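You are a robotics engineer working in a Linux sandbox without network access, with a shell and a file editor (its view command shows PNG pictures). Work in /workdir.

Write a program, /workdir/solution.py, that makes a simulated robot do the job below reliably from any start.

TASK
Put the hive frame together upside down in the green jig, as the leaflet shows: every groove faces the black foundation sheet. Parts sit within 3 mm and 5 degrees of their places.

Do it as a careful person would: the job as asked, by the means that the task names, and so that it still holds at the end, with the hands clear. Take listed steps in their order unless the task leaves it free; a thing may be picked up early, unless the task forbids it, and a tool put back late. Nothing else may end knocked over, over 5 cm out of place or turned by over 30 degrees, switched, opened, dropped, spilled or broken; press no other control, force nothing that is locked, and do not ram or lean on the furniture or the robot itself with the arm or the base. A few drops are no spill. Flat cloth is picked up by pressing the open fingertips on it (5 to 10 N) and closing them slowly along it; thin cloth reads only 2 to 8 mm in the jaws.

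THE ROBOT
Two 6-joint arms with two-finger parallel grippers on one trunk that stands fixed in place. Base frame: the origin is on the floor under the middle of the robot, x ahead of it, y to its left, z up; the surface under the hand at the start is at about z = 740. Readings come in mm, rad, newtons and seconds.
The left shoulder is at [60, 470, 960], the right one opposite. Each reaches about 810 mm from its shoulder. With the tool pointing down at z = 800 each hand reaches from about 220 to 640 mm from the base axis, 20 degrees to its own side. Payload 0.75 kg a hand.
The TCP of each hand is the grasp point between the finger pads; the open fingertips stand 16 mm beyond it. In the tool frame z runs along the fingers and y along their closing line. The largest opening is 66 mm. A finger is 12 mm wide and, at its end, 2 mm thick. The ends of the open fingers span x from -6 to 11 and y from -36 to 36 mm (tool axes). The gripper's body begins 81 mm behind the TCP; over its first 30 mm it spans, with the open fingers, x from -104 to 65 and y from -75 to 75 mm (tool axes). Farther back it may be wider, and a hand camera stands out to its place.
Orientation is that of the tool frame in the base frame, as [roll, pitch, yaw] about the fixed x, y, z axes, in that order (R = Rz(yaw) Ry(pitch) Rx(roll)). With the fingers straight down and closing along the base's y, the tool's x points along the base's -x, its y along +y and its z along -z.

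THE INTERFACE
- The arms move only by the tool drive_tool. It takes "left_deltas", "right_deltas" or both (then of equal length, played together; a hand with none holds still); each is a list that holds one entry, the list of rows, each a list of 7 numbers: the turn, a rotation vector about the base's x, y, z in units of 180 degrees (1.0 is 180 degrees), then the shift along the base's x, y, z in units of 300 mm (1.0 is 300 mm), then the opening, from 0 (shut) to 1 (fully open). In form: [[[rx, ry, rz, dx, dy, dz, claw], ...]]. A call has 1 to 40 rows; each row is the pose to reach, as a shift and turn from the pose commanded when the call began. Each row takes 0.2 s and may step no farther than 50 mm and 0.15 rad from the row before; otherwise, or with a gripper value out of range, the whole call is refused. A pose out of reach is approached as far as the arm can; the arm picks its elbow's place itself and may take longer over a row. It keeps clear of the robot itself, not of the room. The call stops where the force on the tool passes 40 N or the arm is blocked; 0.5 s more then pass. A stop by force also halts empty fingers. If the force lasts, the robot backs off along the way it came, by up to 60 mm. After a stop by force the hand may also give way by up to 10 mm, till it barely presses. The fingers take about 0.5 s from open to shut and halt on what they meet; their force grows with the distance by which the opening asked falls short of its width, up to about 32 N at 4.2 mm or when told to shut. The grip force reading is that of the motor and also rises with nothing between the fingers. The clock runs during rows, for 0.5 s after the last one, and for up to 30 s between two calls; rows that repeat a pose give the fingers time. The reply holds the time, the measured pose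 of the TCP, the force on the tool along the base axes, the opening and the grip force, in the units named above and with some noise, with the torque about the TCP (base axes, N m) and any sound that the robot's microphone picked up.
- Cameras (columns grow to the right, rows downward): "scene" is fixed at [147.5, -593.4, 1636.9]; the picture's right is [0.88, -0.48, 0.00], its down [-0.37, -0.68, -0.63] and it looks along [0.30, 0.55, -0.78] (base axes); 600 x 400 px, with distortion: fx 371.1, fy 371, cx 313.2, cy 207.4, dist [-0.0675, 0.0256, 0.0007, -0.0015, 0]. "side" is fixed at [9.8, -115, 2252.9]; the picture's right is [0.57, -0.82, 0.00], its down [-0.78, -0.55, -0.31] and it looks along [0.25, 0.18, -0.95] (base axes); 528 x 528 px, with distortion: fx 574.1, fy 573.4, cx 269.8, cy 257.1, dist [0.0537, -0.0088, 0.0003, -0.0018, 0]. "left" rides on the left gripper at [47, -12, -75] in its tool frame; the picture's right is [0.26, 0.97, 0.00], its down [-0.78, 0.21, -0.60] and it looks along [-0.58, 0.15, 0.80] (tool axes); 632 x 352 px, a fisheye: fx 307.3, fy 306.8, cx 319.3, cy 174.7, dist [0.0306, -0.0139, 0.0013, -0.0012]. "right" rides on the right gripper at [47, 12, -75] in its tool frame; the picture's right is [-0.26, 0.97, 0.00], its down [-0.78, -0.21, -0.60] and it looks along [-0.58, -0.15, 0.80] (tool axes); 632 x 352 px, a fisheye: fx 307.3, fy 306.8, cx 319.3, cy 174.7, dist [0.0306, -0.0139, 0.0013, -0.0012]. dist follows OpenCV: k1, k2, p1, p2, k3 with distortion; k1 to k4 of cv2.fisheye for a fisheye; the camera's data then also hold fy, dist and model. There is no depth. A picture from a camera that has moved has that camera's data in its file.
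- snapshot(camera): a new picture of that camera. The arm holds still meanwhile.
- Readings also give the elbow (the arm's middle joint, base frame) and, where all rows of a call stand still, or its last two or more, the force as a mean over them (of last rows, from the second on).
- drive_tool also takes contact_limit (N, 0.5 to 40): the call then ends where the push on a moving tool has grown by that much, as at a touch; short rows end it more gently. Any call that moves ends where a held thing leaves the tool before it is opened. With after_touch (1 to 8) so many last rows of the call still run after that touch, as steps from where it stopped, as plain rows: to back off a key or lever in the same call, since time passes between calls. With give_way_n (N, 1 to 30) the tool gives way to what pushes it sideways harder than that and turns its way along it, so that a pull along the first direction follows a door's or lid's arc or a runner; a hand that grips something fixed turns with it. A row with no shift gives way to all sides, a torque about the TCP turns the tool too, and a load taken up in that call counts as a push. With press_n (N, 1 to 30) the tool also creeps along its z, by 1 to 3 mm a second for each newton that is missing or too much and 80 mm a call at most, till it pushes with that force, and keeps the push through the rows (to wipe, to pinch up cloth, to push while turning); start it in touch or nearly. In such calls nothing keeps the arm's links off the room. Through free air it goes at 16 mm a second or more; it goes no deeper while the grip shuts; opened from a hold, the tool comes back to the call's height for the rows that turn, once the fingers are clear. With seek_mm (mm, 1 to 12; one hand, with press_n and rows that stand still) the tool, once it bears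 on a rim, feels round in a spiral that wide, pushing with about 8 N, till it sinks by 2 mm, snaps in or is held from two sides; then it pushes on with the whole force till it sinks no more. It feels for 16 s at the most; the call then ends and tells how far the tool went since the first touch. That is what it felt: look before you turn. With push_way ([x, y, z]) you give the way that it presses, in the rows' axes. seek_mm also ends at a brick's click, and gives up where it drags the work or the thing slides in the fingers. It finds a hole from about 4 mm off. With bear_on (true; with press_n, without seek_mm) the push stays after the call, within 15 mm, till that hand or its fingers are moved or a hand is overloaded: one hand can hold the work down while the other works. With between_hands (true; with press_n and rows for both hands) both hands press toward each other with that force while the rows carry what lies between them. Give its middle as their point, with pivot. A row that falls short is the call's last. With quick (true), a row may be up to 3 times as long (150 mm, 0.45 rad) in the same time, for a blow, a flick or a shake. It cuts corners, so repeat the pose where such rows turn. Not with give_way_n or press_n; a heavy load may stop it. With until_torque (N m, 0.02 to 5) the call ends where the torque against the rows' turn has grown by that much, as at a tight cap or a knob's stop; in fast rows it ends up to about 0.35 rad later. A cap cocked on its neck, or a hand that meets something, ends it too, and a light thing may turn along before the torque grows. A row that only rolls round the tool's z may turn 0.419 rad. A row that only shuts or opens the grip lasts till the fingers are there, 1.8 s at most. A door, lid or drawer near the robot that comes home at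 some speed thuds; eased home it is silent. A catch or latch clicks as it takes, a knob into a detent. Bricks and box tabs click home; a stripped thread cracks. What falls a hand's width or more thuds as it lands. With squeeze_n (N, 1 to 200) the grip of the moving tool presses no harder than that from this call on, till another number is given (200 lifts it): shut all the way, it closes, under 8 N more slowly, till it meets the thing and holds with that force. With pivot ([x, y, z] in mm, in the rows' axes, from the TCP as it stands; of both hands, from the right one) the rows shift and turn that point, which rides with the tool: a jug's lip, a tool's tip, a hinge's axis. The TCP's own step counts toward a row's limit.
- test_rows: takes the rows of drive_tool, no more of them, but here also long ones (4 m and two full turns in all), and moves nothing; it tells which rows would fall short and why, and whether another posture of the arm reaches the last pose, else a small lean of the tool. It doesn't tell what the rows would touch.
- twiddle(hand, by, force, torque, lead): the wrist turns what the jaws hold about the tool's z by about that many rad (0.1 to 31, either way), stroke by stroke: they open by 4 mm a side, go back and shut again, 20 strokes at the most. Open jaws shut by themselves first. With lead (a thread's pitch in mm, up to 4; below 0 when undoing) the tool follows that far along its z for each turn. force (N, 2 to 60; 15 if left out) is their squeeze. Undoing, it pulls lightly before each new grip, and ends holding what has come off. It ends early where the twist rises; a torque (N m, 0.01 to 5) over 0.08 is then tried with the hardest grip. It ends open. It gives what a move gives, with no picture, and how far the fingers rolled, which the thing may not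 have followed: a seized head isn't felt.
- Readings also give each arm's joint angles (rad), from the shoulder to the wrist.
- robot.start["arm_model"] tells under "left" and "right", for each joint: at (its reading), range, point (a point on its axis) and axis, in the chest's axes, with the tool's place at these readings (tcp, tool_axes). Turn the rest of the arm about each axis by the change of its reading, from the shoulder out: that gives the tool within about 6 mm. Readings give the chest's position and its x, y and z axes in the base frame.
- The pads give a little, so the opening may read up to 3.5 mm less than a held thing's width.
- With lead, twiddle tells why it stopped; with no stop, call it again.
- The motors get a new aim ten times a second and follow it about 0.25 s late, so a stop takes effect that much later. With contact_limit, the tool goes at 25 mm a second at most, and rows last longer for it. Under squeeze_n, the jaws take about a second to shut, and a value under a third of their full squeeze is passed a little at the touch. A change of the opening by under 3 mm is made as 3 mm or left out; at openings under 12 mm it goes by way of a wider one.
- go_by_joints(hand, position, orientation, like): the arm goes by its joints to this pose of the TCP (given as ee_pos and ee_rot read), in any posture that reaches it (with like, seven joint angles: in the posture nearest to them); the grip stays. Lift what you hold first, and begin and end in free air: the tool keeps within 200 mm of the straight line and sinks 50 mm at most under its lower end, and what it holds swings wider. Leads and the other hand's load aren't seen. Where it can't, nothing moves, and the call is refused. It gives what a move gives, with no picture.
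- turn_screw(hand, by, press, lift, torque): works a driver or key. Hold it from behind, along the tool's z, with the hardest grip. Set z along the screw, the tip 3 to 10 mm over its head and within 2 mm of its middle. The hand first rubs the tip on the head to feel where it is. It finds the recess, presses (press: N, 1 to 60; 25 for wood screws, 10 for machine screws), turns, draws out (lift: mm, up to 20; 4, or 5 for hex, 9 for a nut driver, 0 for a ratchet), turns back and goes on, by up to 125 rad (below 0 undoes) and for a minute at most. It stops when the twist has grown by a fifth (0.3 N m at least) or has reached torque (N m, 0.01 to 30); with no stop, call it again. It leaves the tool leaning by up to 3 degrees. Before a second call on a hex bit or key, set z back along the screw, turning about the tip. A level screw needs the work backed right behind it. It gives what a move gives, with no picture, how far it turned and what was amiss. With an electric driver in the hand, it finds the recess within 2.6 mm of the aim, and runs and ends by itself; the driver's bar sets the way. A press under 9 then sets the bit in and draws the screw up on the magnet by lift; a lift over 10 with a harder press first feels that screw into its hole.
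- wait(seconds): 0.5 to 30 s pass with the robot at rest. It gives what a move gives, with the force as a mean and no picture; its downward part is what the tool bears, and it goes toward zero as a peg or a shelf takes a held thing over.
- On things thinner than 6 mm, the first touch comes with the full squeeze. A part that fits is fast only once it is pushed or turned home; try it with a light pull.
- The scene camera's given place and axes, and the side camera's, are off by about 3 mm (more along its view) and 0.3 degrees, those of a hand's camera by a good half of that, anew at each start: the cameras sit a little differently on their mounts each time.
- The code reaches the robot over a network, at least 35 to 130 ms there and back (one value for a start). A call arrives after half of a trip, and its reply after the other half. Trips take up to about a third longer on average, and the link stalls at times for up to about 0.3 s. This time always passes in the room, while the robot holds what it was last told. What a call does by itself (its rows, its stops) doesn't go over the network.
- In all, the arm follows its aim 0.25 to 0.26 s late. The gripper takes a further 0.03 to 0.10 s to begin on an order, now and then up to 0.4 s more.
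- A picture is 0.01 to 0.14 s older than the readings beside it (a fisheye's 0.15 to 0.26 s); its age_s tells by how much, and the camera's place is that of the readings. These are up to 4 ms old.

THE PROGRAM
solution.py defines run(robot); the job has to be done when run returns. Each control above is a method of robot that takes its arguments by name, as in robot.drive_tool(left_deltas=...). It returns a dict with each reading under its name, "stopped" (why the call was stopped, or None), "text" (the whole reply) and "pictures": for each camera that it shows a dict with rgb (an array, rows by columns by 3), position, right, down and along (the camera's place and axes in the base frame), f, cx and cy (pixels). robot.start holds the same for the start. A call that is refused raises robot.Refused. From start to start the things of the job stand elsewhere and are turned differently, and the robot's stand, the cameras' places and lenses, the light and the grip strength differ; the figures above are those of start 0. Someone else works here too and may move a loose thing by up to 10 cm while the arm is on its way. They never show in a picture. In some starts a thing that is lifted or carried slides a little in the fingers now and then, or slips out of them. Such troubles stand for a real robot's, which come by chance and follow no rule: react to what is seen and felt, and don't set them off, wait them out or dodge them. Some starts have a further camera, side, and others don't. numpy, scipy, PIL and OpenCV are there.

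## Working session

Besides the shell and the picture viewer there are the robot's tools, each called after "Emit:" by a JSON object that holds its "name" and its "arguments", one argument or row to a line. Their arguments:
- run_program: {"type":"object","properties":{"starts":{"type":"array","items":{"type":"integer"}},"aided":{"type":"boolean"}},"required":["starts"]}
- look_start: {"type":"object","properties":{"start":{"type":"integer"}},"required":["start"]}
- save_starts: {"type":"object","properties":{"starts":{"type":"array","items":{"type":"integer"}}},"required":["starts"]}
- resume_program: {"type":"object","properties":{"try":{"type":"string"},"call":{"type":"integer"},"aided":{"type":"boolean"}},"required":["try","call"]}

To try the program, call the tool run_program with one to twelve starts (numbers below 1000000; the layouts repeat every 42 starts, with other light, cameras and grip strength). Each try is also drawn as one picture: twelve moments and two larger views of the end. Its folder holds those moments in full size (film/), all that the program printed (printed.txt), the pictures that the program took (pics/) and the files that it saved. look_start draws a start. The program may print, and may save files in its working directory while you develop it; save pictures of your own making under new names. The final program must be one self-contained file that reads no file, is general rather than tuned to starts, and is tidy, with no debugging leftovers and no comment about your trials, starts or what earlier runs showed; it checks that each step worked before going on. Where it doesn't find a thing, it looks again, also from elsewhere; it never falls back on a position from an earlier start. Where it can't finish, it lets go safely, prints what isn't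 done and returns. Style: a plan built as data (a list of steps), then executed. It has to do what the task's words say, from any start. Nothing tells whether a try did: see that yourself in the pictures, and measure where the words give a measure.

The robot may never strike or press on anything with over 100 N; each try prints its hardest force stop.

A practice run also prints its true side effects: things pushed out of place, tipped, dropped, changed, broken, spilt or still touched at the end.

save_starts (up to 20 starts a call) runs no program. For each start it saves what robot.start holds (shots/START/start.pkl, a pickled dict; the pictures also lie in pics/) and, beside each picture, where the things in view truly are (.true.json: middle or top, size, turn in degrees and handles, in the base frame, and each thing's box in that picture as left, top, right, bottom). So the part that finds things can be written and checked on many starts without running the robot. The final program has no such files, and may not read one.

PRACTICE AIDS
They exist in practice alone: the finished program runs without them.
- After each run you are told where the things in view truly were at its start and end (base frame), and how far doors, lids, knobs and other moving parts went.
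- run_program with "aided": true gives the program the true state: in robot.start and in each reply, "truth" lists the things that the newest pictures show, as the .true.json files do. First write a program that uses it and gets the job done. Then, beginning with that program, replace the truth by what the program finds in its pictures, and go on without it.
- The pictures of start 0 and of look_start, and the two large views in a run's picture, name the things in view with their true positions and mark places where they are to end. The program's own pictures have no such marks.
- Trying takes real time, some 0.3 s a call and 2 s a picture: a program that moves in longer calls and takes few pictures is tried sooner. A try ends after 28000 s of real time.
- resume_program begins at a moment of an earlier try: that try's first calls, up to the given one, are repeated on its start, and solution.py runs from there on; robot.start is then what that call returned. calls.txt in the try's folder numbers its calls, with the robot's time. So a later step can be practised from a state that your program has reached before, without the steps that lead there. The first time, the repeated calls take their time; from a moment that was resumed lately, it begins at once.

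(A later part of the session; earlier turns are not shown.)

```bash
cd /workdir; wc -l src/* dev/*.py; cat build.sh; cat src/a_geometry* src/b_shapes*
```

```text
   238 src/a_geometry.py
   252 src/b_shapes.py
   347 src/c_vision.py
   111 src/d_belief.py
   217 src/e_plan.py
   356 src/f_robot.py
   417 src/g_job.py
    12 dev/b1.py
    67 dev/bundle.py
    35 dev/colstat.py
  1938 dev/core.py
     6 dev/dry.py
    55 dev/exp1.py
    22 dev/exp3.py
    13 dev/exp4.py
    14 dev/exp5.py
    18 dev/exp6.py
    34 dev/exp7.py
    27 dev/exp8.py
    31 dev/exp9.py
    53 dev/expbase.py
    12 dev/f1.py
    12 dev/f10.py
    20 dev/f2.py
     8 dev/f3.py
    33 dev/f4.py
    11 dev/f5.py
    19 dev/f6.py
    31 dev/f7.py
    22 dev/f8.py
    22 dev/f9.py
   126 dev/fake.py
    22 dev/g1.py
   101 dev/hooks.py
    23 dev/jigdist.py
    22 dev/k1.py
    23 dev/kin.py
     8 dev/mkmask.py
    48 dev/models.py
    16 dev/mont.py
    29 dev/ov.py
    11 dev/plot.py
    18 dev/refit.py
    17 dev/resid.py
    25 dev/servo.py
    11 dev/showlog.py
    10 dev/summ.py
    12 dev/t.py
     6 dev/t2.py
   160 dev/vis.py
  5141 total
#!/bin/bash
# build.sh [dev files...]: solution.py from src (+ optional dev hooks)
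cd /workdir; cat src/[a-g]_*.py > dev/core.py; cat dev/core.py "$@" > solution.py
"""Put a hive frame together upside down in its jig.

Models of the jig and the parts are fitted to the edges in the hand cameras' pictures. One Kalman filter keeps the
places of all things together with the errors of both arms. Grasps, hand-overs, views and paths are searched for
in that model, and the free hand watches each part go in. Lengths are in mm, angles in rad.
"""
import copy
import itertools
from collections import namedtuple

import cv2
import numpy as np
from scipy.sparse.csgraph import dijkstra
from scipy.spatial import ConvexHull
from scipy.spatial.transform import Rotation

TABLE_Z = 740.0
UP = np.array([0.0, 0.0, 1.0])
X, Y, Z = range(3)


class Setback(Exception):
    """A move did not work out; the step starts afresh from what the cameras show."""


# ---------------------------------------------------------------------------------------------------------------------
# Poses: 4 x 4 matrices, singly or in stacks. A twist is a rotation vector followed by a shift.

def norm(v):
    return np.linalg.norm(v, axis=-1)


def unit(v):
    return v / (norm(v)[..., None] + 1e-12)


def shrunk(v, by):
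    return unit(v) * max(norm(v) - by, 0)


def about(axis, angle):
    i, j = (axis + 1) % 3, (axis + 2) % 3
    R = np.zeros(np.shape(angle) + (3, 3))
    R[..., axis, axis] = 1
    R[..., i, i] = R[..., j, j] = np.cos(angle)
    R[..., j, i] = np.sin(angle)
    R[..., i, j] = -np.sin(angle)
    return R


def pose(p=(0, 0, 0), R=np.eye(3)):
    T = np.zeros(np.broadcast_shapes(np.shape(p)[:-1], np.shape(R)[:-2]) + (4, 4))
    T[..., :3, :3], T[..., :3, 3], T[..., 3, 3] = R, p, 1
    return T


def lift(height):
    return pose(np.multiply.outer(height, UP))


def inv(T):
    R = np.swapaxes(T[..., :3, :3], -1, -2)
    return pose(-(R @ T[..., :3, 3:])[..., 0], R)


def apply(T, points):
    return np.asarray(points, float) @ np.swapaxes(T[..., :3, :3], -1, -2) + T[..., None, :3, 3]


def twist(x):
    return pose(x[..., 3:], Rotation.from_rotvec(np.array(x[..., :3])).as_matrix())


def untwist(T):
    return np.concatenate([Rotation.from_matrix(T[..., :3, :3]).as_rotvec(), T[..., :3, 3]], -1)


def adjoint(T):
    R = T[:3, :3]
    return np.block([[R, np.zeros((3, 3))], [np.cross(T[:3, 3], R.T).T, R]])


def frame_along(z, x):
    """Axes whose z runs along the given z and whose x leans toward the given x."""
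    z = unit(np.asarray(z, float))
    y = unit(np.cross(z, x))
    return np.stack([np.cross(y, z), y, np.broadcast_to(z, y.shape)], -1)


def spread(turn, shift, at=np.eye(4)):
    """Covariance of a body's twist, from deviations along the axes of a frame given in the body."""
    A = adjoint(at)
    return A @ np.diag(np.r_[np.ones(3) * turn, np.ones(3) * shift] ** 2) @ A.T


def point_jacobian(points):
    """How points of a body move with its twist."""
    turn = np.cross(np.eye(3), points[:, None]).transpose(0, 2, 1)
    return np.concatenate([turn, np.broadcast_to(np.eye(3), turn.shape)], -1)


# ---------------------------------------------------------------------------------------------------------------------
# The arms

HANDS = ("left", "right")
OTHER = {"left": "right", "right": "left"}
SIGN = {"left": -1, "right": 1}
UPPER_ARM, FOREARM, HAND_LENGTH, FULL_OPENING = np.array([59.5, 0, 300]), 300.0, 199.7, 66.0
STRAIGHT_ELBOW = np.arctan2(UPPER_ARM[X], UPPER_ARM[Z])
JOINT_LOW = np.array([-1.0, -1.2, STRAIGHT_ELBOW + 0.24, -2.9, 0.2, -2.9])
JOINT_HIGH = np.array([2.2, 1.17, 2.7, 2.9, 1.95, 2.9])


def shoulder(hand):
    return np.array([60.0, -470.0 * SIGN[hand], 960.0])


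def forward(hand, q):
    """The tool's pose at the joint angles q."""
    s = SIGN[hand]
    upper = about(Z, s * q[..., 0]) @ about(Y, q[..., 1])
    fore = upper @ about(Y, q[..., 2])
    R = fore @ about(Z, s * q[..., 3]) @ about(Y, q[..., 4]) @ about(Z, s * q[..., 5])
    return pose(shoulder(hand) + upper @ UPPER_ARM + fore[..., Z] * FOREARM + R[..., Z] * HAND_LENGTH, R)


def inverse(hand, T):
    """The joint angles, elbow up and wrist bent forward, that come nearest to the tool pose T."""
    s, upper = SIGN[hand], norm(UPPER_ARM)
    wrist = T[..., :3, 3] - HAND_LENGTH * T[..., :3, Z] - shoulder(hand)
    bend = np.arccos(np.clip((norm(wrist) ** 2 - upper ** 2 - FOREARM ** 2) / (2 * upper * FOREARM), -1, 1))
    swing = np.arctan2(wrist[..., Y], wrist[..., X])
    lean = (np.arctan2(norm(wrist[..., :2]), wrist[..., Z]) - STRAIGHT_ELBOW
            - np.arctan2(FOREARM * np.sin(bend), upper + FOREARM * np.cos(bend)))
    M = about(Y, -(lean + bend + STRAIGHT_ELBOW)) @ about(Z, -swing) @ T[..., :3, :3]
    return np.stack([s * swing, lean, bend + STRAIGHT_ELBOW, s * np.arctan2(M[..., 1, 2], M[..., 0, 2]),
                     np.arccos(np.clip(M[..., 2, 2], -1, 1)), s * np.arctan2(M[..., 2, 1], -M[..., 2, 0])], -1)


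def strain(q):
    """A cost for postures near the joints' limits, infinite beyond them."""
    room = np.minimum(q - JOINT_LOW, JOINT_HIGH - q)
    cost = (np.clip(1 - room / [0.3, 0.15, 0.55, 0.3, 0.35, 0.3], 0, 1) ** 2 * [1, 1, 1.5, 1, 1, 1]).sum(-1)
    return np.where(room.min(-1) > 0, cost, np.inf)


def jacobian(hand, q):
    return untwist(inv(forward(hand, q)) @ forward(hand, q + 1e-5 * np.eye(6))).T * 1e5


def gravity_lever(hand, q):
    """The lever of the hand's weight on each joint, in forearm lengths."""
    heights = (forward(hand, q[..., None, :] + 1e-4 * np.eye(7, 6)) @ [0, 0, -100, 1])[..., Z]
    return (heights[..., 6:] - heights[..., :6]) * 1e4 / FOREARM


# ---------------------------------------------------------------------------------------------------------------------
# Balls (x, y, z, radius) stand in for the arms when clearances and lines of sight are worked out.

BODY_BALLS = np.array(
    [(0, y, -89, 19) for y in (-60, -40, 40, 60)] + [(x, y, -90, 20) for x in (-21, 21) for y in (-25, 0, 25)]
    + [(50, y, -82, 18) for y in (-12, 12)] + [(-50, 0, -110, 18), (0, 0, -125, 36), (0, 0, -160, 44)]
    + [(x, y, z, 22) for x, z in ((-92, -106), (-98, -122), (-78, -120)) for y in (-6, 6)], float)


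def finger_balls(opening):
    balls = []
    for z in (15, 10, 4, -3, -11, -20, -30, -41, -52, -64):
        taper = min(1.0, (17 - z) / 60)
        r = 1.5 + 10 * taper
        across = np.linspace(-3 - 21 * taper + r, 9 + 19 * taper - r, 3)
        balls += [(x, side * (opening / 2 + r), z, r) for x in across for side in (1, -1)]
    return np.array(balls)


def gripper_balls(opening):
    return np.vstack([finger_balls(opening), BODY_BALLS])


def moved(T, balls):
    centres = apply(T, balls[:, :3])
    return np.concatenate([centres, np.broadcast_to(balls[:, 3:], centres.shape[:-1] + (1,))], -1)


def arm_balls(hand, q, on_tool):
    """The given balls on the tool, and those of the arm's links, at the joint angles q."""
    T = forward(hand, q)
    wrist = T[..., :3, 3] - HAND_LENGTH * T[..., :3, Z]
    elbow = shoulder(hand) + about(Z, SIGN[hand] * q[..., 0]) @ about(Y, q[..., 1]) @ UPPER_ARM
    centres = np.stack([wrist + (elbow - wrist) * t for t in np.linspace(0, 1, 6)]
                       + [elbow + (shoulder(hand) - elbow) * t for t in (0.2, 0.4)], -2)
    links = np.concatenate([centres, np.full(centres.shape[:-1] + (1,), 52.0)], -1)
    return np.concatenate([moved(T, on_tool), links], -2)


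def box_distance(points, boxes):
    beyond = np.maximum(boxes[..., 0, :] - points, points - boxes[..., 1, :])
    return norm(np.maximum(beyond, 0)) + np.minimum(beyond.max(-1), 0)


def gaps(balls, solids):
    """Each ball's distance from a list of (pose, boxes), up to 40 mm."""
    gap = np.full(balls.shape[:-1], 40.0)
    for T, boxes in solids:
        local, r = (balls[..., :3] - T[:3, 3]) @ T[:3, :3], balls[..., 3]
        near = box_distance(local, np.array([boxes[:, 0].min(0), boxes[:, 1].max(0)])) - r < gap
        gap[near] = np.minimum(gap[near], box_distance(local[near][:, None], boxes).min(1) - r[near])
    return gap


def ball_gaps(balls, others):
    """Each ball's distance from the nearest of the others."""
    a, b = balls[..., :3], np.swapaxes(others[..., :3], -1, -2)
    square = (a * a).sum(-1)[..., None] + (b * b).sum(-2)[..., None, :] - 2 * a @ b
    return (np.sqrt(np.maximum(square, 0)) - others[..., None, :, 3]).min(-1) - balls[..., 3]


def behind_balls(points, balls, margin=2.5):
    """Which points are hidden by the balls from an eye at the origin."""
    centres = balls[..., :3]
    along = unit(points) @ np.swapaxes(centres, -1, -2)
    inside = ((balls[..., 3] + margin) ** 2 - (centres * centres).sum(-1))[..., None, :] + along ** 2
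    return ((inside > 0) & (along > 0) & (along - np.sqrt(np.maximum(inside, 0)) < norm(points)[..., None])).any(-1)


def behind_boxes(eyes, points, solids, spare=22.0):
    """Which points are hidden from which eyes by boxes that lie farther than `spare` in front of the point."""
    hidden = np.zeros((len(eyes), len(points)), bool)
    for T, boxes in solids:
        origin = apply(inv(T), eyes)[:, None]
        way = apply(inv(T), points) - origin + 1e-9
        for low, high in boxes:
            a, b = (low - origin) / way, (high - origin) / way
            enter, leave = np.minimum(a, b).max(-1), np.maximum(a, b).min(-1)
            hidden |= (enter < leave) & (leave > 0) & (enter < 1 - spare / norm(way))
    return hidden


# ---------------------------------------------------------------------------------------------------------------------
# The things, each a union of convex pieces

GREEN, BROWN, PALE, DARK = range(4)


class Shape:
    """A solid with points along its edges, for fitting to pictures, and boxes, for clearances."""

    def __init__(self, pieces, one_box=False, spacing=2.5):
        self.colours = np.array([colour for colour, _ in pieces])
        boxes = np.array([[corners.min(0), corners.max(0)] for _, corners in pieces])
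        self.low, self.high = boxes[:, 0].min(0), boxes[:, 1].max(0)
        self.middle = (self.low + self.high) / 2
        self.boxes = np.array([[self.low, self.high]]) if one_box else boxes
        faces, points, tangents = [], [], []
        for _, corners in pieces:
            planes = ConvexHull(corners).equations
            planes = planes[np.unique(np.round(planes, 4) + 0.0, axis=0, return_index=True)[1]]
            faces.append(planes)
            on = np.abs(corners @ planes[:, :3].T + planes[:, 3]) < 1e-4
            for i, j in itertools.combinations(range(len(corners)), 2):
                if (on[i] & on[j]).sum() >= 2:
                    edge = corners[j] - corners[i]
                    count = max(1, round(norm(edge) / spacing))
                    points += [corners[i] + edge * (k + 0.5) / count for k in range(count)]
                    tangents += [unit(edge)] * count
        most = max(map(len, faces))
        self.planes = np.array([np.vstack([planes] + [planes[:1]] * (most - len(planes))) for planes in faces])
        self.points, self.tangents = self._true_edges(np.array(points), np.array(tangents))

    def _true_edges(self, points, tangents):
        """Leave out the seams where pieces meet in a flat face or inside the solid."""
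        angles = (np.arange(36) + 0.37) * np.pi / 18
        circle = 0.12 * np.stack([np.cos(angles), np.sin(angles)])
        ring = points[:, None] + (frame_along(tangents, [0.31, 0.57, 0.76])[..., :2] @ circle).transpose(0, 2, 1)
        filled = np.zeros(ring.shape[:2], bool)
        for planes in self.planes:
            filled |= (ring @ planes[:, :3].T + planes[:, 3]).max(-1) < 0
        keep = np.flatnonzero((filled.sum(1) < 36) & (np.abs(filled.sum(1) - 18) > 1))
        keep = keep[np.sort(np.unique(np.round(points[keep] * 2) + 0.0, axis=0, return_index=True)[1])]
        return points[keep], tangents[keep]

    def cast(self, origins, rays):
        """The distance along each ray to the solid, and the colour and normal of the face that it meets."""
        depth, colour, normal = np.full(len(rays), np.inf), np.full(len(rays), -1), np.zeros((len(rays), 3))
        origins, rays = np.broadcast_to(origins, rays.shape), rays + 1e-9
        a, b = (self.low - origins) / rays, (self.high - origins) / rays
        near = np.flatnonzero(np.maximum(a, b).min(1) > np.maximum(np.minimum(a, b).max(1), 0))
        planes, shape = self.planes.reshape(-1, 4), (len(near),) + self.planes.shape[:2]
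        slope = (rays[near] @ planes[:, :3].T).reshape(shape)
        cross = -(origins[near] @ planes[:, :3].T + planes[:, 3]).reshape(shape) / slope
        entries = np.where(slope < 0, cross, -np.inf)
        enter = entries.max(2)
        enter[(enter > np.where(slope < 0, np.inf, cross).min(2)) | (enter < 0)] = np.inf
        row, piece = np.arange(len(near)), enter.argmin(1)
        depth[near], colour[near] = enter[row, piece], self.colours[piece]
        normal[near] = self.planes[piece, entries[row, piece].argmax(1), :3]
        return depth, colour, normal

    def grid(self, spacing):
        axes = [np.linspace(a, b, int(np.ceil((b - a) / spacing)) + 1) for a, b in zip(self.low, self.high)]
        return np.array(list(itertools.product(*axes)))


def cast(scene, rays, origins=np.zeros((1, 3))):
    """The first of a list of (shape, pose) that each ray meets: distance, colour, normal and its index."""
    depth, normal = np.full(len(rays), np.inf), np.zeros((len(rays), 3))
    colour, index = np.full(len(rays), -1), np.full(len(rays), -1)
    for k, (shape, T) in enumerate(scene):
        d, c, n = shape.cast(apply(inv(T), origins), rays @ T[:3, :3])
        first = d < depth
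        depth[first], colour[first], normal[first], index[first] = d[first], c[first], n[first] @ T[:3, :3].T, k
    return depth, colour, normal, index


def box(xs, ys, zs):
    return np.array(list(itertools.product(xs, ys, zs)), float)


def prism(xz, ys):
    return np.array([(x, y, z) for x, z in xz for y in ys], float)


def mirrored(corners, *axes):
    copies = [corners]
    for axis in axes:
        copies += [c * (1 - 2 * np.eye(3)[axis]) for c in copies]
    return copies


def painted(colour, pieces):
    return [(colour, corners) for corners in pieces]


PLATE_HEIGHT, POST_HEIGHT, SLOT_X = 14.0, 53.5, 97.8
LUG_HEIGHT, NOTCH_Z, END_HEIGHT, SHEET_Z = 9.5, 149.5, 159.0, 10.0


def jig_shape():
    """Origin in the middle of the plate's top, x along it."""
    pieces = [(GREEN, box((-150, 150), (-50, 50), (-PLATE_HEIGHT, 0)))]
    for back, front, tip in ((80.25, 92.25, 89.4), (115.3, 103.4, 106.2)):
        post = np.vstack([box((back, front), (14.6, 27.8), (0,)), box((back, tip), (16.1, 27.8), (POST_HEIGHT,)),
                          [(front, 14.6, 47), (front, 27.8, 47), (back, 14.6, 47)]])
        pieces += painted(BROWN, mirrored(post, X, Y))
    stop = prism([(121.3, 0), (132.8, 0), (132.8, 13.7), (123.4, 13.7), (121.3, 8)], (-14.5, 14.5))
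    return Shape(pieces + painted(BROWN, mirrored(stop, X)))


def top_bar_shape():
    """Lying as in the jig, the groove on top."""
    pieces = [box((-92.5, 92.5), (-13.5, 13.5), (0, SHEET_Z))]
    pieces += mirrored(box((-92.5, 92.5), (2.6, 13.5), (SHEET_Z, 18.7)), Y)
    pieces += mirrored(box((92.5, 103.4), (-10.6, 10.6), (0, LUG_HEIGHT)), X)
    pieces += mirrored(box((103.4, 120.65), (-13.5, 13.5), (0, LUG_HEIGHT)), X)
    return Shape(painted(PALE, pieces), one_box=True)


def bottom_bar_shape():
    """Lying as in the jig, the groove underneath."""
    pieces = [box((-92.2, 92.2), (-12.6, 12.6), (4.7, 9.5))] + mirrored(box((-92.2, 92.2), (2.8, 12.6), (0, 4.7)), Y)
    pieces += mirrored(box((92.2, 103.1), (-9.4, 9.4), (4.7, 9.5)), X)
    pieces += mirrored(box((92.2, 103.1), (2.8, 9.4), (0, 4.7)), X, Y)
    return Shape(painted(PALE, pieces), one_box=True)


def end_bar_shape():
    """Standing on its fork, x across its width, the groove on the -y face."""
    faces = (-4.8, 4.8)
    outlines = [[(13.2, 0), (17.5, 0), (17.5, LUG_HEIGHT), (11.3, LUG_HEIGHT), (11.3, 3.5)],
                [(2.1, LUG_HEIGHT), (17.5, LUG_HEIGHT), (17.5, 58.3), (14.2, 66), (2.1, 66)],
                [(2.1, 66), (14.2, 66), (14.2, NOTCH_Z), (5.4, NOTCH_Z), (2.1, 143.3)],
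                [(9.9, NOTCH_Z), (14.2, NOTCH_Z), (14.2, END_HEIGHT), (11.6, END_HEIGHT), (9.9, 155.5)]]
    pieces = [half for outline in outlines for half in mirrored(prism(outline, faces), X)]
    return Shape(painted(PALE, pieces + [box((-5.4, 5.4), (-1.7, 4.8), (LUG_HEIGHT, NOTCH_Z))]), one_box=True)


def sheet_shape():
    """Standing on a long edge, along x."""
    half = [(91.6, 0), (95.5, 3.9), (95.5, 137.1), (91.6, 141)]
    return Shape([(DARK, prism(half + [(-x, z) for x, z in half], (-1.5, 1.5)))])


def rest_shape():
    rails = mirrored(box((67.5, 76), (-48.6, 48.6), (8.7, 20)), X)
    return Shape(painted(BROWN, [box((-90, 90), (-55, 55), (0, 8.7))] + rails))


def rack_shape():
    pieces = [box((-100, 100), (-60, 60), (0, 10))]
    for side in (1, -1):
        pieces += mirrored(box((35, 65), (-30 + side * 5.2, -30 + side * 8.6), (10, 40)), X)
        pieces += mirrored(box((51.2, 62.2), (35 + side * 3, 35 + side * 9), (10, 41)), X)
    return Shape(painted(BROWN, pieces))


def leaflet_shape():
    """The leaning panel, from its foot up along z."""
    shape = Shape([(PALE, box((-210, 210), (0, 4), (0, 304)))], spacing=8)
    shape.boxes = shape.boxes + [(-10, -6, 0), (10, 100, 10)]
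    return shape


SHAPES = {"jig": jig_shape(), "leaflet": leaflet_shape(), "rest": rest_shape(), "rack": rack_shape(),
          "top bar": top_bar_shape(), "bottom bar": bottom_bar_shape(), "sheet": sheet_shape()}
END_BARS = ("end bar A", "end bar B")
SHAPES.update(dict.fromkeys(END_BARS, end_bar_shape()))

# Things that are looked for together, each with its pose over the table in the group's frame.
GROUPS = {
    "jig": {"jig": lift(PLATE_HEIGHT)},
    "leaflet": {"leaflet": pose(R=about(X, -0.51))},
    "rest": {"rest": pose(), "top bar": pose((0, -30, 20)), "bottom bar": pose((0, 30, 20))},
    "rack": {"rack": pose(), "end bar A": pose((-50, -30, 10)), "end bar B": pose((50, -30, 10)),
             "sheet": pose((0, 35, 10))},
}

# The table, the robot's stand and the neighbouring work place; then the room that unseen things may take up.
FURNITURE = (np.eye(4), np.array([[(-2000, -2000, 0), (2000, 2000, TABLE_Z)], [(-900, -900, 0), (195, 900, 840)],
                                  [(0, -2000, 0), (2000, -585, 860)]], float))
UNSEEN = (np.eye(4), np.array([[(290, -700, 0), (2000, 600, 915)], [(640, -700, 0), (2000, 600, 1010)]], float))


def half_turn(shape, axis):
    return pose(shape.middle) @ pose(R=about(axis, np.pi)) @ pose(-shape.middle)


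def lying_poses(shape):
    """The ways in which a part may lie on the table, but for a half turn about its length."""
    length, width, thickness = np.argsort(shape.low - shape.high)
    size, axes = shape.high - shape.low, np.eye(3)
    return [lift(size[up] / 2) @ pose(R=frame_along(axes[up], axes[length]).T) @ pose(-shape.middle)
            for up in (thickness, width) if size[up] < 1.6 * size[thickness]]


FINGER_ROOM = 15.0
Grasps = namedtuple("Grasps", "tool width cost")
Kind = namedtuple("Kind", "grasps symmetries tips gate drops groove")
Groove = namedtuple("Groove", "along facing half_length")


def pick_out(rows, which):
    return type(rows)(*(column[which] for column in rows))


def grasp_set(shape, pinches, weight):
    """Tool poses on a part from (closing axis, width, contact points). Shallow and lopsided grips cost more."""
    sets = []
    for axis, width, contacts in pinches:
        sides = frame_along(np.eye(3)[axis], np.eye(3)[(axis + 1) % 3]) @ about(Z, np.arange(36) * np.pi / 18)
        turns = np.concatenate([sides @ about(X, np.pi / 2), sides @ about(X, -np.pi / 2)])
        opened = gripper_balls(width + FINGER_ROOM)
        for contact, (short, cost) in itertools.product(contacts, ((2, 0), (8, 0.15), (13, 0.8))):
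            T = pose(contact, turns) @ lift(-short)
            gap = gaps(moved(T, opened), [(np.eye(4), shape.boxes)])
            T = T[(gap.min(1) > 2) & (gap[:, -len(BODY_BALLS):].min(1) > 10)]
            cost += weight * (norm(contact - shape.middle) / 60) ** 2
            sets.append((T, np.full(len(T), width), np.full(len(T), cost)))
    return Grasps(*map(np.concatenate, zip(*sets)))


def part_kind(name, pinches, weight, symmetry_axes, **rest):
    symmetries = [np.eye(4)] + [half_turn(SHAPES[name], axis) for axis in symmetry_axes]
    return Kind(grasp_set(SHAPES[name], pinches, weight), symmetries, **rest)


# tips: the points that go in first. gate: the height over the seat at which the part is lined up. drops: heights at
# which it may be let go to slide home, where the fingers can't follow it.
KINDS = {
    "top bar": part_kind(
        "top bar", [(Y, 27.0, [(x, 0, 12) for x in range(-75, 76, 15)]),
                    (Z, 18.7, [(x, 0, 9.4) for x in range(-60, 61, 30)])], 0.8, [Z],
        tips=np.array([(-105, 0, 0), (105, 0, 0.0)]), gate=POST_HEIGHT + 4, drops=(0, 6, 12, 18, 26),
        groove=Groove(X, UP, 80)),
    "bottom bar": part_kind(
        "bottom bar", [(Y, 25.2, [(x, 0, 5) for x in range(-75, 76, 15)]),
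                       (Z, 9.5, [(x, 0, 4.8) for x in range(-60, 61, 30)])], 0.5, [Z],
        tips=np.array([(-98, 0, 0), (98, 0, 0.0)]), gate=13.5, drops=(0,), groove=Groove(X, -UP, 80)),
    "sheet": part_kind(
        "sheet", [(Y, 3.0, [(x, 0, z) for x in (-82, -66, -45, -22, 0, 22, 45, 66, 82) for z in (13, 128)]
                   + [(x, 0, z) for x in (-82, 82) for z in (30, 50, 70.5, 91, 111)])], 0.4, [X, Y, Z],
        tips=np.array([(-94, 0, 0), (94, 0, 0.0)]), gate=END_HEIGHT - SHEET_Z + 2, drops=(0, 12, 24, 36, 50),
        groove=None),
}
KINDS.update(dict.fromkeys(END_BARS, part_kind(
    END_BARS[0], [(Y, 9.6, [(0, 0, z) for z in range(26, 140, 16)]),
                  (X, 28.4, [(0, 0, z) for z in range(80, 141, 20)])], 0.15, [],
    tips=np.array([(-12, 0, 0), (12, 0, 0.0)]), gate=POST_HEIGHT + 4, drops=(0,),
    groove=Groove(Z, np.array([0, -1.0, 0]), 55))))
```

```bash
cd /workdir; cat src/c_vision*
```

```text
# ---------------------------------------------------------------------------------------------------------------------
# Pictures

def sigmoid(x):
    return 1 / (1 + np.exp(-np.clip(x, -30, 30)))


def sample(image, uv):
    """The image's values at the pixel positions uv."""
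    flat = uv.reshape(len(uv), -1, 2).astype(np.float32)
    values = cv2.remap(image, flat[..., 0], flat[..., 1], cv2.INTER_LINEAR, borderMode=cv2.BORDER_REPLICATE)
    return values.reshape(uv.shape[:-1] + image.shape[2:])


class Lens:
    def __init__(self, data):
        self.size = np.array(data["rgb"].shape[1::-1])
        self.focal, self.centre = np.array([data["f"], data["fy"]]), np.array([data["cx"], data["cy"]])
        self.k, self.fisheye = np.array(data["dist"], float), data["model"] == "fisheye"

    def project(self, points):
        k = self.k
        if self.fisheye:
            r = norm(points[..., :2]) + 1e-9
            angle = np.minimum(np.arctan2(r, points[..., Z]), 1.5)
            flat = points[..., :2] * (angle * np.polyval(np.r_[k[3::-1], 1], angle ** 2) / r)[..., None]
        else:
            x, y = (np.clip(points[..., i] / np.maximum(points[..., Z], 1e-3), -1.5, 1.5) for i in (X, Y))
            r2 = x * x + y * y
            gain = 1 + r2 * (k[0] + r2 * (k[1] + r2 * k[4]))
            flat = np.stack([x * gain + 2 * k[2] * x * y + k[3] * (r2 + 2 * x * x),
                             y * gain + k[2] * (r2 + 2 * y * y) + 2 * k[3] * x * y], -1)
        return flat * self.focal + self.centre

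    def rays(self, uv):
        flat = (uv - self.centre) / self.focal
        if self.fisheye:
            angle = r = norm(flat) + 1e-9
            for _ in range(5):
                angle = r / np.polyval(np.r_[self.k[3::-1], 1], angle ** 2)
            return np.concatenate([flat * (np.sin(angle) / r)[..., None], np.cos(angle)[..., None]], -1)
        rays = np.concatenate([flat, np.ones(flat.shape[:-1] + (1,))], -1)
        for _ in range(8):
            rays[..., :2] += (uv - self.project(rays)) / self.focal
        return unit(rays)

    def shows(self, uv, border=4):
        return ((uv > border) & (uv < self.size - 1 - border)).all(-1)

    def pixels(self, step):
        return np.stack(np.meshgrid(*(np.arange(step // 2, n, step) for n in self.size)), -1)


def camera_pose(data):
    U, _, V = np.linalg.svd(np.array([data["right"], data["down"], data["along"]]).T)
    return pose(data["position"], U @ V)


class View:
    """A lens and the balls, in the camera's frame, that stand in its way."""

    def __init__(self, lens, balls):
        self.lens, self.balls = lens, balls

    def sees(self, points, scene=()):
        """Which points, given in the camera's frame, are in plain view."""
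        seen = self.lens.shows(self.lens.project(points)) & (points[:, Z] > 5)
        seen[seen] = ~behind_balls(points[seen], self.balls)
        seen[seen] = cast(scene, unit(points[seen]))[0] > norm(points[seen]) - 0.4
        return seen


class Picture(View):
    """An image with a map for each colour, judged against the grey of the table."""

    # In the shade, pale wood may look brown and brown wood dark; the dark sheet may shine brownish.
    LOOKS_LIKE = np.float32([[1, 0, 0, 0], [0, 1, 0.45, 0.2], [0, 0, 1, 0], [0, 0.3, 0, 1]])

    def __init__(self, data, camera, balls, grey=None):
        super().__init__(Lens(data), balls)
        self.smooth = cv2.GaussianBlur(data["rgb"].astype(np.float32), (0, 0), 0.65)
        red, green, blue = np.moveaxis(np.log(self.smooth + 6), -1, 0)
        tones = np.stack([red - green, green - blue, green], -1)
        self.grey = self._table_grey(tones, camera, grey)
        redder, yellower, lighter = np.moveaxis(tones - self.grey, -1, 0)
        green = sigmoid((-redder - 0.17) / 0.04) * sigmoid((yellower - 0.1) / 0.05)
        brown = sigmoid((redder - 0.21) / 0.04) * sigmoid((yellower - 0.27) / 0.05) * sigmoid((lighter + 1.5) / 0.15)
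        rest = (1 - green) * (1 - brown)
        pale = rest * np.maximum(sigmoid((yellower - 0.13) / 0.03) * sigmoid((lighter + 0.66) / 0.08),
                                 sigmoid((lighter - 0.42) / 0.05))
        self.colours = np.stack([green, brown, pale, rest * sigmoid((-lighter - 0.62) / 0.1)], -1).astype(np.float32)
        self.maps = self.colours @ self.LOOKS_LIKE

    def _table_grey(self, tones, camera, before):
        """The commonest dull tone among the pixels that look at the table."""
        uv = self.lens.pixels(5).reshape(-1, 2)
        rays = self.lens.rays(uv)
        down = rays @ camera[:3, :3].T
        depth = (TABLE_Z - camera[Z, 3]) / np.minimum(down[:, Z], -1e-3)
        x, y, _ = (camera[:3, 3] + down * depth[:, None]).T
        uv = uv[(x > 220) & (x < 700) & (np.abs(y) < 520) & ~behind_balls(rays * depth[:, None], self.balls, 6)]
        colours = self.smooth[uv[:, 1], uv[:, 0]]
        tones = tones[uv[:, 1], uv[:, 0]][(colours.min(1) > 45) & (colours.max(1) < 235)]
        grey = np.array([0.04, 0.04, 4.8]) if before is None else before
        for radius in (0.2, 0.15, 0.1, 0.08, 0.06) if before is None else (0.06, 0.05):
            like = (norm(tones[:, :2] - grey[:2]) < radius) & ((before is None) | (np.abs(tones[:, 2] - grey[2]) < 0.4))
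            if like.sum() > 150:
                grey = np.median(tones[like], 0)
        return grey


# ---------------------------------------------------------------------------------------------------------------------
# Fitting a shape to a picture. Poses are those of the thing in the camera's frame.

Outline = namedtuple("Outline", "points outward colour crease narrow length")
Fit = namedtuple("Fit", "pose information pull noise seen matched filled")
PALE_BLOOM = 0.3


def outline(view, shape, T, others):
    """The shape's edges in view, with their outward directions in the picture and what lies on their inner side."""
    lens, scene = view.lens, [(shape, T)] + others
    seen = view.sees(apply(T, shape.points), scene)
    points = shape.points[seen]
    uv = lens.project(apply(T, points))
    along = lens.project(apply(T, points + shape.tangents[seen])) - uv
    outward = unit(along)[:, ::-1] * [1, -1]
    (_, colour_a, normal_a, thing_a), (_, colour_b, normal_b, thing_b) = (
        cast(scene, lens.rays(uv + side * outward)) for side in (-0.9, 0.9))
    swapped = thing_a != 0
    outward[swapped] *= -1
    deeper = cast(scene[:1], lens.rays(uv - 3.2 * outward))[2]
    narrow = (deeper * np.where(swapped[:, None], normal_b, normal_a)).sum(1) < 0.9
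    crease = colour_a == colour_b
    keep = ((thing_a == 0) | (thing_b == 0)) & (norm(along) > 0.15) & ~(crease & ((normal_a * normal_b).sum(1) > 0.9))
    columns = (points, outward, np.where(swapped, colour_b, colour_a), crease, narrow, np.minimum(norm(along), 1))
    return pick_out(Outline(*columns), keep)


def too_few(edges):
    return edges.length[~edges.crease].sum() < 12


def edge_jacobian(lens, T, edges):
    """How far the edges move outward in the picture with the thing's twist."""
    seen = apply(T, edges.points)
    by_point = np.stack([lens.project(seen + 0.01 * axis) - lens.project(seen) for axis in T[:3, :3].T], -1) * 100
    return np.einsum("ni,nij->nj", edges.outward, by_point @ point_jacobian(edges.points))


def edge_profiles(picture, edges, T, reach):
    """Across each edge point: offsets, how much each looks like that edge, the slope, and whether its colour lies inside."""
    steps = np.arange(-reach - 3, reach + 3.01, 0.5)
    line = picture.lens.project(apply(T, edges.points))[:, None] + steps[:, None] * edges.outward[:, None]
    beside = edges.outward[:, None, ::-1] * [1, -1]
    strips = [sample(picture.smooth, line + k * beside) for k in (-1, 0, 1)]
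    profile = sum(strips) / 3
    slope = np.pad(norm(profile[:, 2:] - profile[:, :-2]), ((0, 0), (1, 1)))
    own = sample(picture.maps, line)[np.arange(len(line)), :, edges.colour]
    inner, outer = (own[:, :-12] + own[:, 2:-10]) / 2, (own[:, 10:-2] + own[:, 12:]) / 2
    possible = np.minimum(inner / 0.4, 1)
    likely = np.maximum(~edges.crease[:, None] * (inner - outer), 0.5 * possible)
    before, here, after = slope[:, 4:-8], slope[:, 6:-6], slope[:, 8:-4]
    peak = (here >= slope[:, 5:-7]) & (here > slope[:, 7:-5]) & (here > 4)
    parallel = here ** 2 / (here ** 2 + norm(strips[2] - strips[0])[:, 6:-6] ** 2 + 1e-6)
    offsets = steps[6:-6] + np.clip(0.5 * (before - after) / np.minimum(before - 2 * here + after, -1e-3), -0.5, 0.5)
    offsets -= PALE_BLOOM * (~edges.crease & (edges.colour == PALE))[:, None]
    return offsets, peak * likely * parallel * here / (here + 10), possible[:, 2 * reach]


def find_edges(picture, edges, T, reach):
    """For each edge point: the offset to the picture's edge, the trust in it, and whether its colour lies inside."""
    offsets, scores, inside = edge_profiles(picture, edges, T, reach)
    scores = scores * np.exp(-0.5 * (offsets / reach) ** 2)
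    best = np.arange(len(scores)), scores.argmax(1)
    return offsets[best], np.where(scores[best] > 0.13, scores[best], 0), inside


def climb(score, mean, scatter, to_pixels, finest, rng):
    """The point, in standard deviations, that best weighs a score against its own size, by ever narrower sampling."""
    for _ in range(7):
        width = np.sqrt(((to_pixels @ scatter) ** 2).sum(1).mean())
        if width < finest:
            break
        tries = mean + np.vstack([np.zeros(6), rng.normal(size=(500, 6)) @ scatter.T])
        best = tries[np.argsort((tries ** 2).sum(1) / 2 - score(tries, width))[:24]]
        mean = best[:8].mean(0)
        scatter = np.linalg.cholesky(1.3 * np.cov(best.T) + 0.04 * scatter @ scatter.T)
    return mean


def fit_by_colour(picture, edges, guess, root, rng):
    """Where the outline best has the thing's colour inside and not outside."""
    rim = pick_out(edges, rng.permutation(np.flatnonzero(~edges.crease))[:160])

    def score(tries, width):
        blur = float(np.clip(0.35 * width, 1, 8))
        maps = cv2.GaussianBlur(picture.maps, (0, 0), blur)
        uv = picture.lens.project(apply(guess @ twist(tries @ root.T), rim.points))
        contrast = sample(maps, uv - (1.5 + blur) * rim.outward) - sample(maps, uv + (1.5 + blur) * rim.outward)
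        return 60 * (contrast[:, np.arange(len(rim.colour)), rim.colour] * picture.lens.shows(uv)).mean(1)

    return climb(score, np.zeros(6), 1.4 * np.eye(6), edge_jacobian(picture.lens, guess, rim) @ root, 2.0, rng)


def fit_by_edges(picture, edges, guess, root, start, rng):
    """Where, within a few pixels of the start, most of the thing's edges lie on edges of the picture."""
    edges = pick_out(edges, rng.permutation(len(edges.points))[:320])
    T = guess @ twist(root @ start)
    offsets, scores, _ = edge_profiles(picture, edges, T, 8)
    scores *= (edges.length * np.where(edges.narrow & ~edges.crease, 0.5, 1))[:, None]
    to_pixels = edge_jacobian(picture.lens, T, edges) @ root
    shifts = np.arange(-10, 10.01, 0.5)

    def score(tries, width):
        table = (scores[..., None] * np.exp(-0.5 * ((offsets[..., None] - shifts) / max(0.6, 0.4 * width)) ** 2)).max(1)
        index = np.clip(np.round(2 * (tries - start) @ to_pixels.T + 20), 0, 40).astype(int)
        return 100 * table[np.arange(len(table)), index].sum(1) / edges.length.sum()

    scatter = np.linalg.inv(np.eye(6) / 1.5 ** 2 + to_pixels.T @ to_pixels / len(to_pixels) / 1.6 ** 2)
    return climb(score, start, np.linalg.cholesky(scatter), to_pixels, 0.45, rng)


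def edge_information(lens, T, edges, weight, offset):
    """What offsets of the edges tell about the twist, given that the whole outline may look a bit wide or narrow."""
    J = np.column_stack([edge_jacobian(lens, T, edges), ~edges.crease, offset])
    sums = J.T @ (J * (weight * edges.length * np.where(edges.narrow, 0.4, 1))[:, None])
    sums -= np.outer(sums[6], sums[6]) / (sums[6, 6] + 1 / 0.3 ** 2)
    return sums[:6, :6], sums[:6, 7]


def fit_noise(T, edges):
    """The part of a fit's error that more edge points don't average out."""
    centre = edges.points.mean(0)
    sight = centre - inv(T)[:3, 3]
    return spread(0.003, 0.1 + norm(sight) * np.array([0.0006, 0.0006, 0.004]),
                  pose(centre, frame_along(sight, [0.31, 0.57, 0.76])))


def fit_shape(picture, shape, guess, covariance, others, rng):
    """Fit the shape near the guessed pose. None if too little of it is in view."""
    covariance = covariance + spread(1e-4, 0.02)
    root, prior = np.linalg.cholesky(covariance), np.linalg.inv(covariance)
    edges = outline(picture, shape, guess, others)
    if too_few(edges):
        return None
    start = fit_by_colour(picture, edges, guess, root, rng)
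    if start.any():
        edges = outline(picture, shape, guess @ twist(root @ start), others)
        if too_few(edges):
            return None
    T = guess @ twist(root @ fit_by_edges(picture, edges, guess, root, start, rng))
    for reach in (3, 3, 2, 2, 2):
        offset, trust, inside = find_edges(picture, edges, T, reach)
        weight = trust / (1 + (4 * offset / reach) ** 2) ** 2 * (2 / reach) ** 2
        information, pull = edge_information(picture.lens, T, edges, weight, offset)
        step = np.linalg.solve(information + prior, pull - prior @ untwist(inv(guess) @ T))
        T, pull = T @ twist(step), pull - information @ step
    offset, trust, inside = find_edges(picture, edges, T, 3)
    matched = (trust > 0) & (offset < 1.2) & (offset > np.where(edges.narrow, -3.5, -1.2))
    rim = edges.length * ~edges.crease
    return Fit(T, information, pull, fit_noise(T, edges), rim.sum(), matched @ rim / rim.sum(), inside @ rim / rim.sum())


def surprise(fit, guess, covariance):
    """The squared distance, in standard deviations, between a fit and the guess."""
    H = fit.information
    pull = fit.pull - H @ untwist(inv(fit.pose) @ guess)
    return pull @ np.linalg.pinv(H + H @ (covariance + fit.noise) @ H, 1e-12, hermitian=True) @ pull


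def groove_evidence(picture, shape, groove, T, others):
    """Above zero if the picture shows the groove on the face where the pose T has it, below if on the other."""
    along = np.eye(3)[groove.along]
    across = np.cross(along, groove.facing)
    for side in (1, -1):
        face = side * groove.facing
        line = shape.middle + face * (shape.high - shape.middle + 0.1) + np.outer(
            np.linspace(-groove.half_length, groove.half_length, 30), along)
        line, normal, sideways = apply(T, line), T[:3, :3] @ face, T[:3, :3] @ across
        strips = line[:, None] + np.outer([-7, -1.5, 0, 1.5, 7], sideways)
        uv = picture.lens.project(strips)
        seen = picture.sees(strips.reshape(-1, 3), others).reshape(-1, 5).all(1)
        seen &= (unit(line) @ normal < -0.3) & (norm(uv[:, 0] - uv[:, 4]) > 10)
        if seen.sum() >= 6:
            light = np.log(sample(picture.smooth, uv[seen]).mean(-1) + 6)
            contrast = np.median(light[:, [0, 4]].min(1) - light[:, 1:4].min(1))
            return side * float(np.clip(contrast / 0.09 - 1, -1, 1))
    return 0.0


def search_table(views, members, known, yaws, count=1, cell=5.0):
    """The places on the table where a group of (shape, pose) best matches the colours in the (picture, camera) views.

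    What the known things explain does not count. Gives (score up to 1, pose of the group) for the best places.
    """
    corners = np.vstack([apply(T, shape.grid(1e3)) for shape, T in members])
    low, high = corners.min(0) - 15, corners.max(0) + 15
    step = max(5.0, np.sqrt((high - low)[:2].prod() / 900))
    above = box(np.arange(low[X], high[X], step), np.arange(low[Y], high[Y], step), (500,))
    depth, colour, _, _ = cast(members, np.tile(-UP, (len(above), 1)), above)
    colours = sorted(set(colour) - {-1})
    marks = [(above[colour == c] - np.outer(depth[colour == c], UP), c, 1.0) for c in colours]
    tall = [(shape, T) for shape, T in members if np.ptp(apply(T, shape.grid(1e3))[:, Z]) > 100]
    marks += [(apply(T, 0.8 * shape.grid(16) + 0.2 * shape.middle), shape.colours[0], 1 / len(tall)) for shape, T in tall]
    level = min(20.0, corners[:, Z].max()) * 0.7
    marks += [(above[colour != c] * [1, 1, 0] + level * UP, c, -1.0) for c in colours]
    xs, ys = np.arange(200, 950, cell), np.arange(-640, 640, cell)
    layers, evidence = {}, []
    for picture, camera in views:
        uv = picture.lens.pixels(4)
        rays = picture.lens.rays(uv.reshape(-1, 2))
        free = ~behind_balls(rays * 2000, picture.balls)
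        explained = cast([(shape, inv(camera) @ T) for shape, T in known], rays)[1]
        masks = np.column_stack([free] + [explained != c for c in range(4)]).reshape(uv.shape[:2] + (5,))
        masks = cv2.resize(cv2.erode(masks.astype(np.float32), np.ones((2, 2))), tuple(picture.lens.size))
        evidence.append((picture.lens, inv(camera), masks[..., 0].copy(), picture.colours * masks[..., 1:]))

    def layer(z):
        if z not in layers:
            points, total, seen_by = box(xs, ys, (TABLE_Z + z,)), 0, 0.3
            for lens, to_camera, free, maps in evidence:
                local = apply(to_camera, points).reshape(len(xs), len(ys), 3)
                uv = lens.project(local)
                seen = (lens.shows(uv) * (local[..., Z] > 5) * sample(free, uv))[..., None]
                total, seen_by = total + seen * sample(maps, uv), seen_by + seen
            layers[z] = (total / seen_by).astype(np.float32)
        return layers[z]

    size = int(norm(np.maximum(-low, high)[:2]) / cell) + 2
    scores = np.zeros((len(yaws), len(xs), len(ys)), np.float32)
    for points, c, weight in marks:
        points = points[np.linspace(0, len(points) - 1, min(len(points), 110)).astype(int)]
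        heights = np.where(points[:, Z] < 30, np.round(points[:, Z] / 10) * 10, np.round(points[:, Z] / 20) * 20)
        padded = {z: np.pad(layer(z)[..., c], size) * np.float32(weight / len(points)) for z in set(heights)}
        for score, yaw in zip(scores, yaws):
            for (i, j), z in zip(np.round((points @ about(Z, yaw).T)[:, :2] / cell).astype(int) + size, heights):
                score += padded[z][i:i + len(xs), j:j + len(ys)]
    found = []
    for _ in range(count):
        k, i, j = np.unravel_index(scores.argmax(), scores.shape)
        found.append((scores[k, i, j] / sum(max(weight, 0) for _, _, weight in marks),
                      pose((xs[i], ys[j], TABLE_Z), about(Z, yaws[k]))))
        scores[:, max(i - 8, 0):i + 9, max(j - 8, 0):j + 9] = -1
    return found
```

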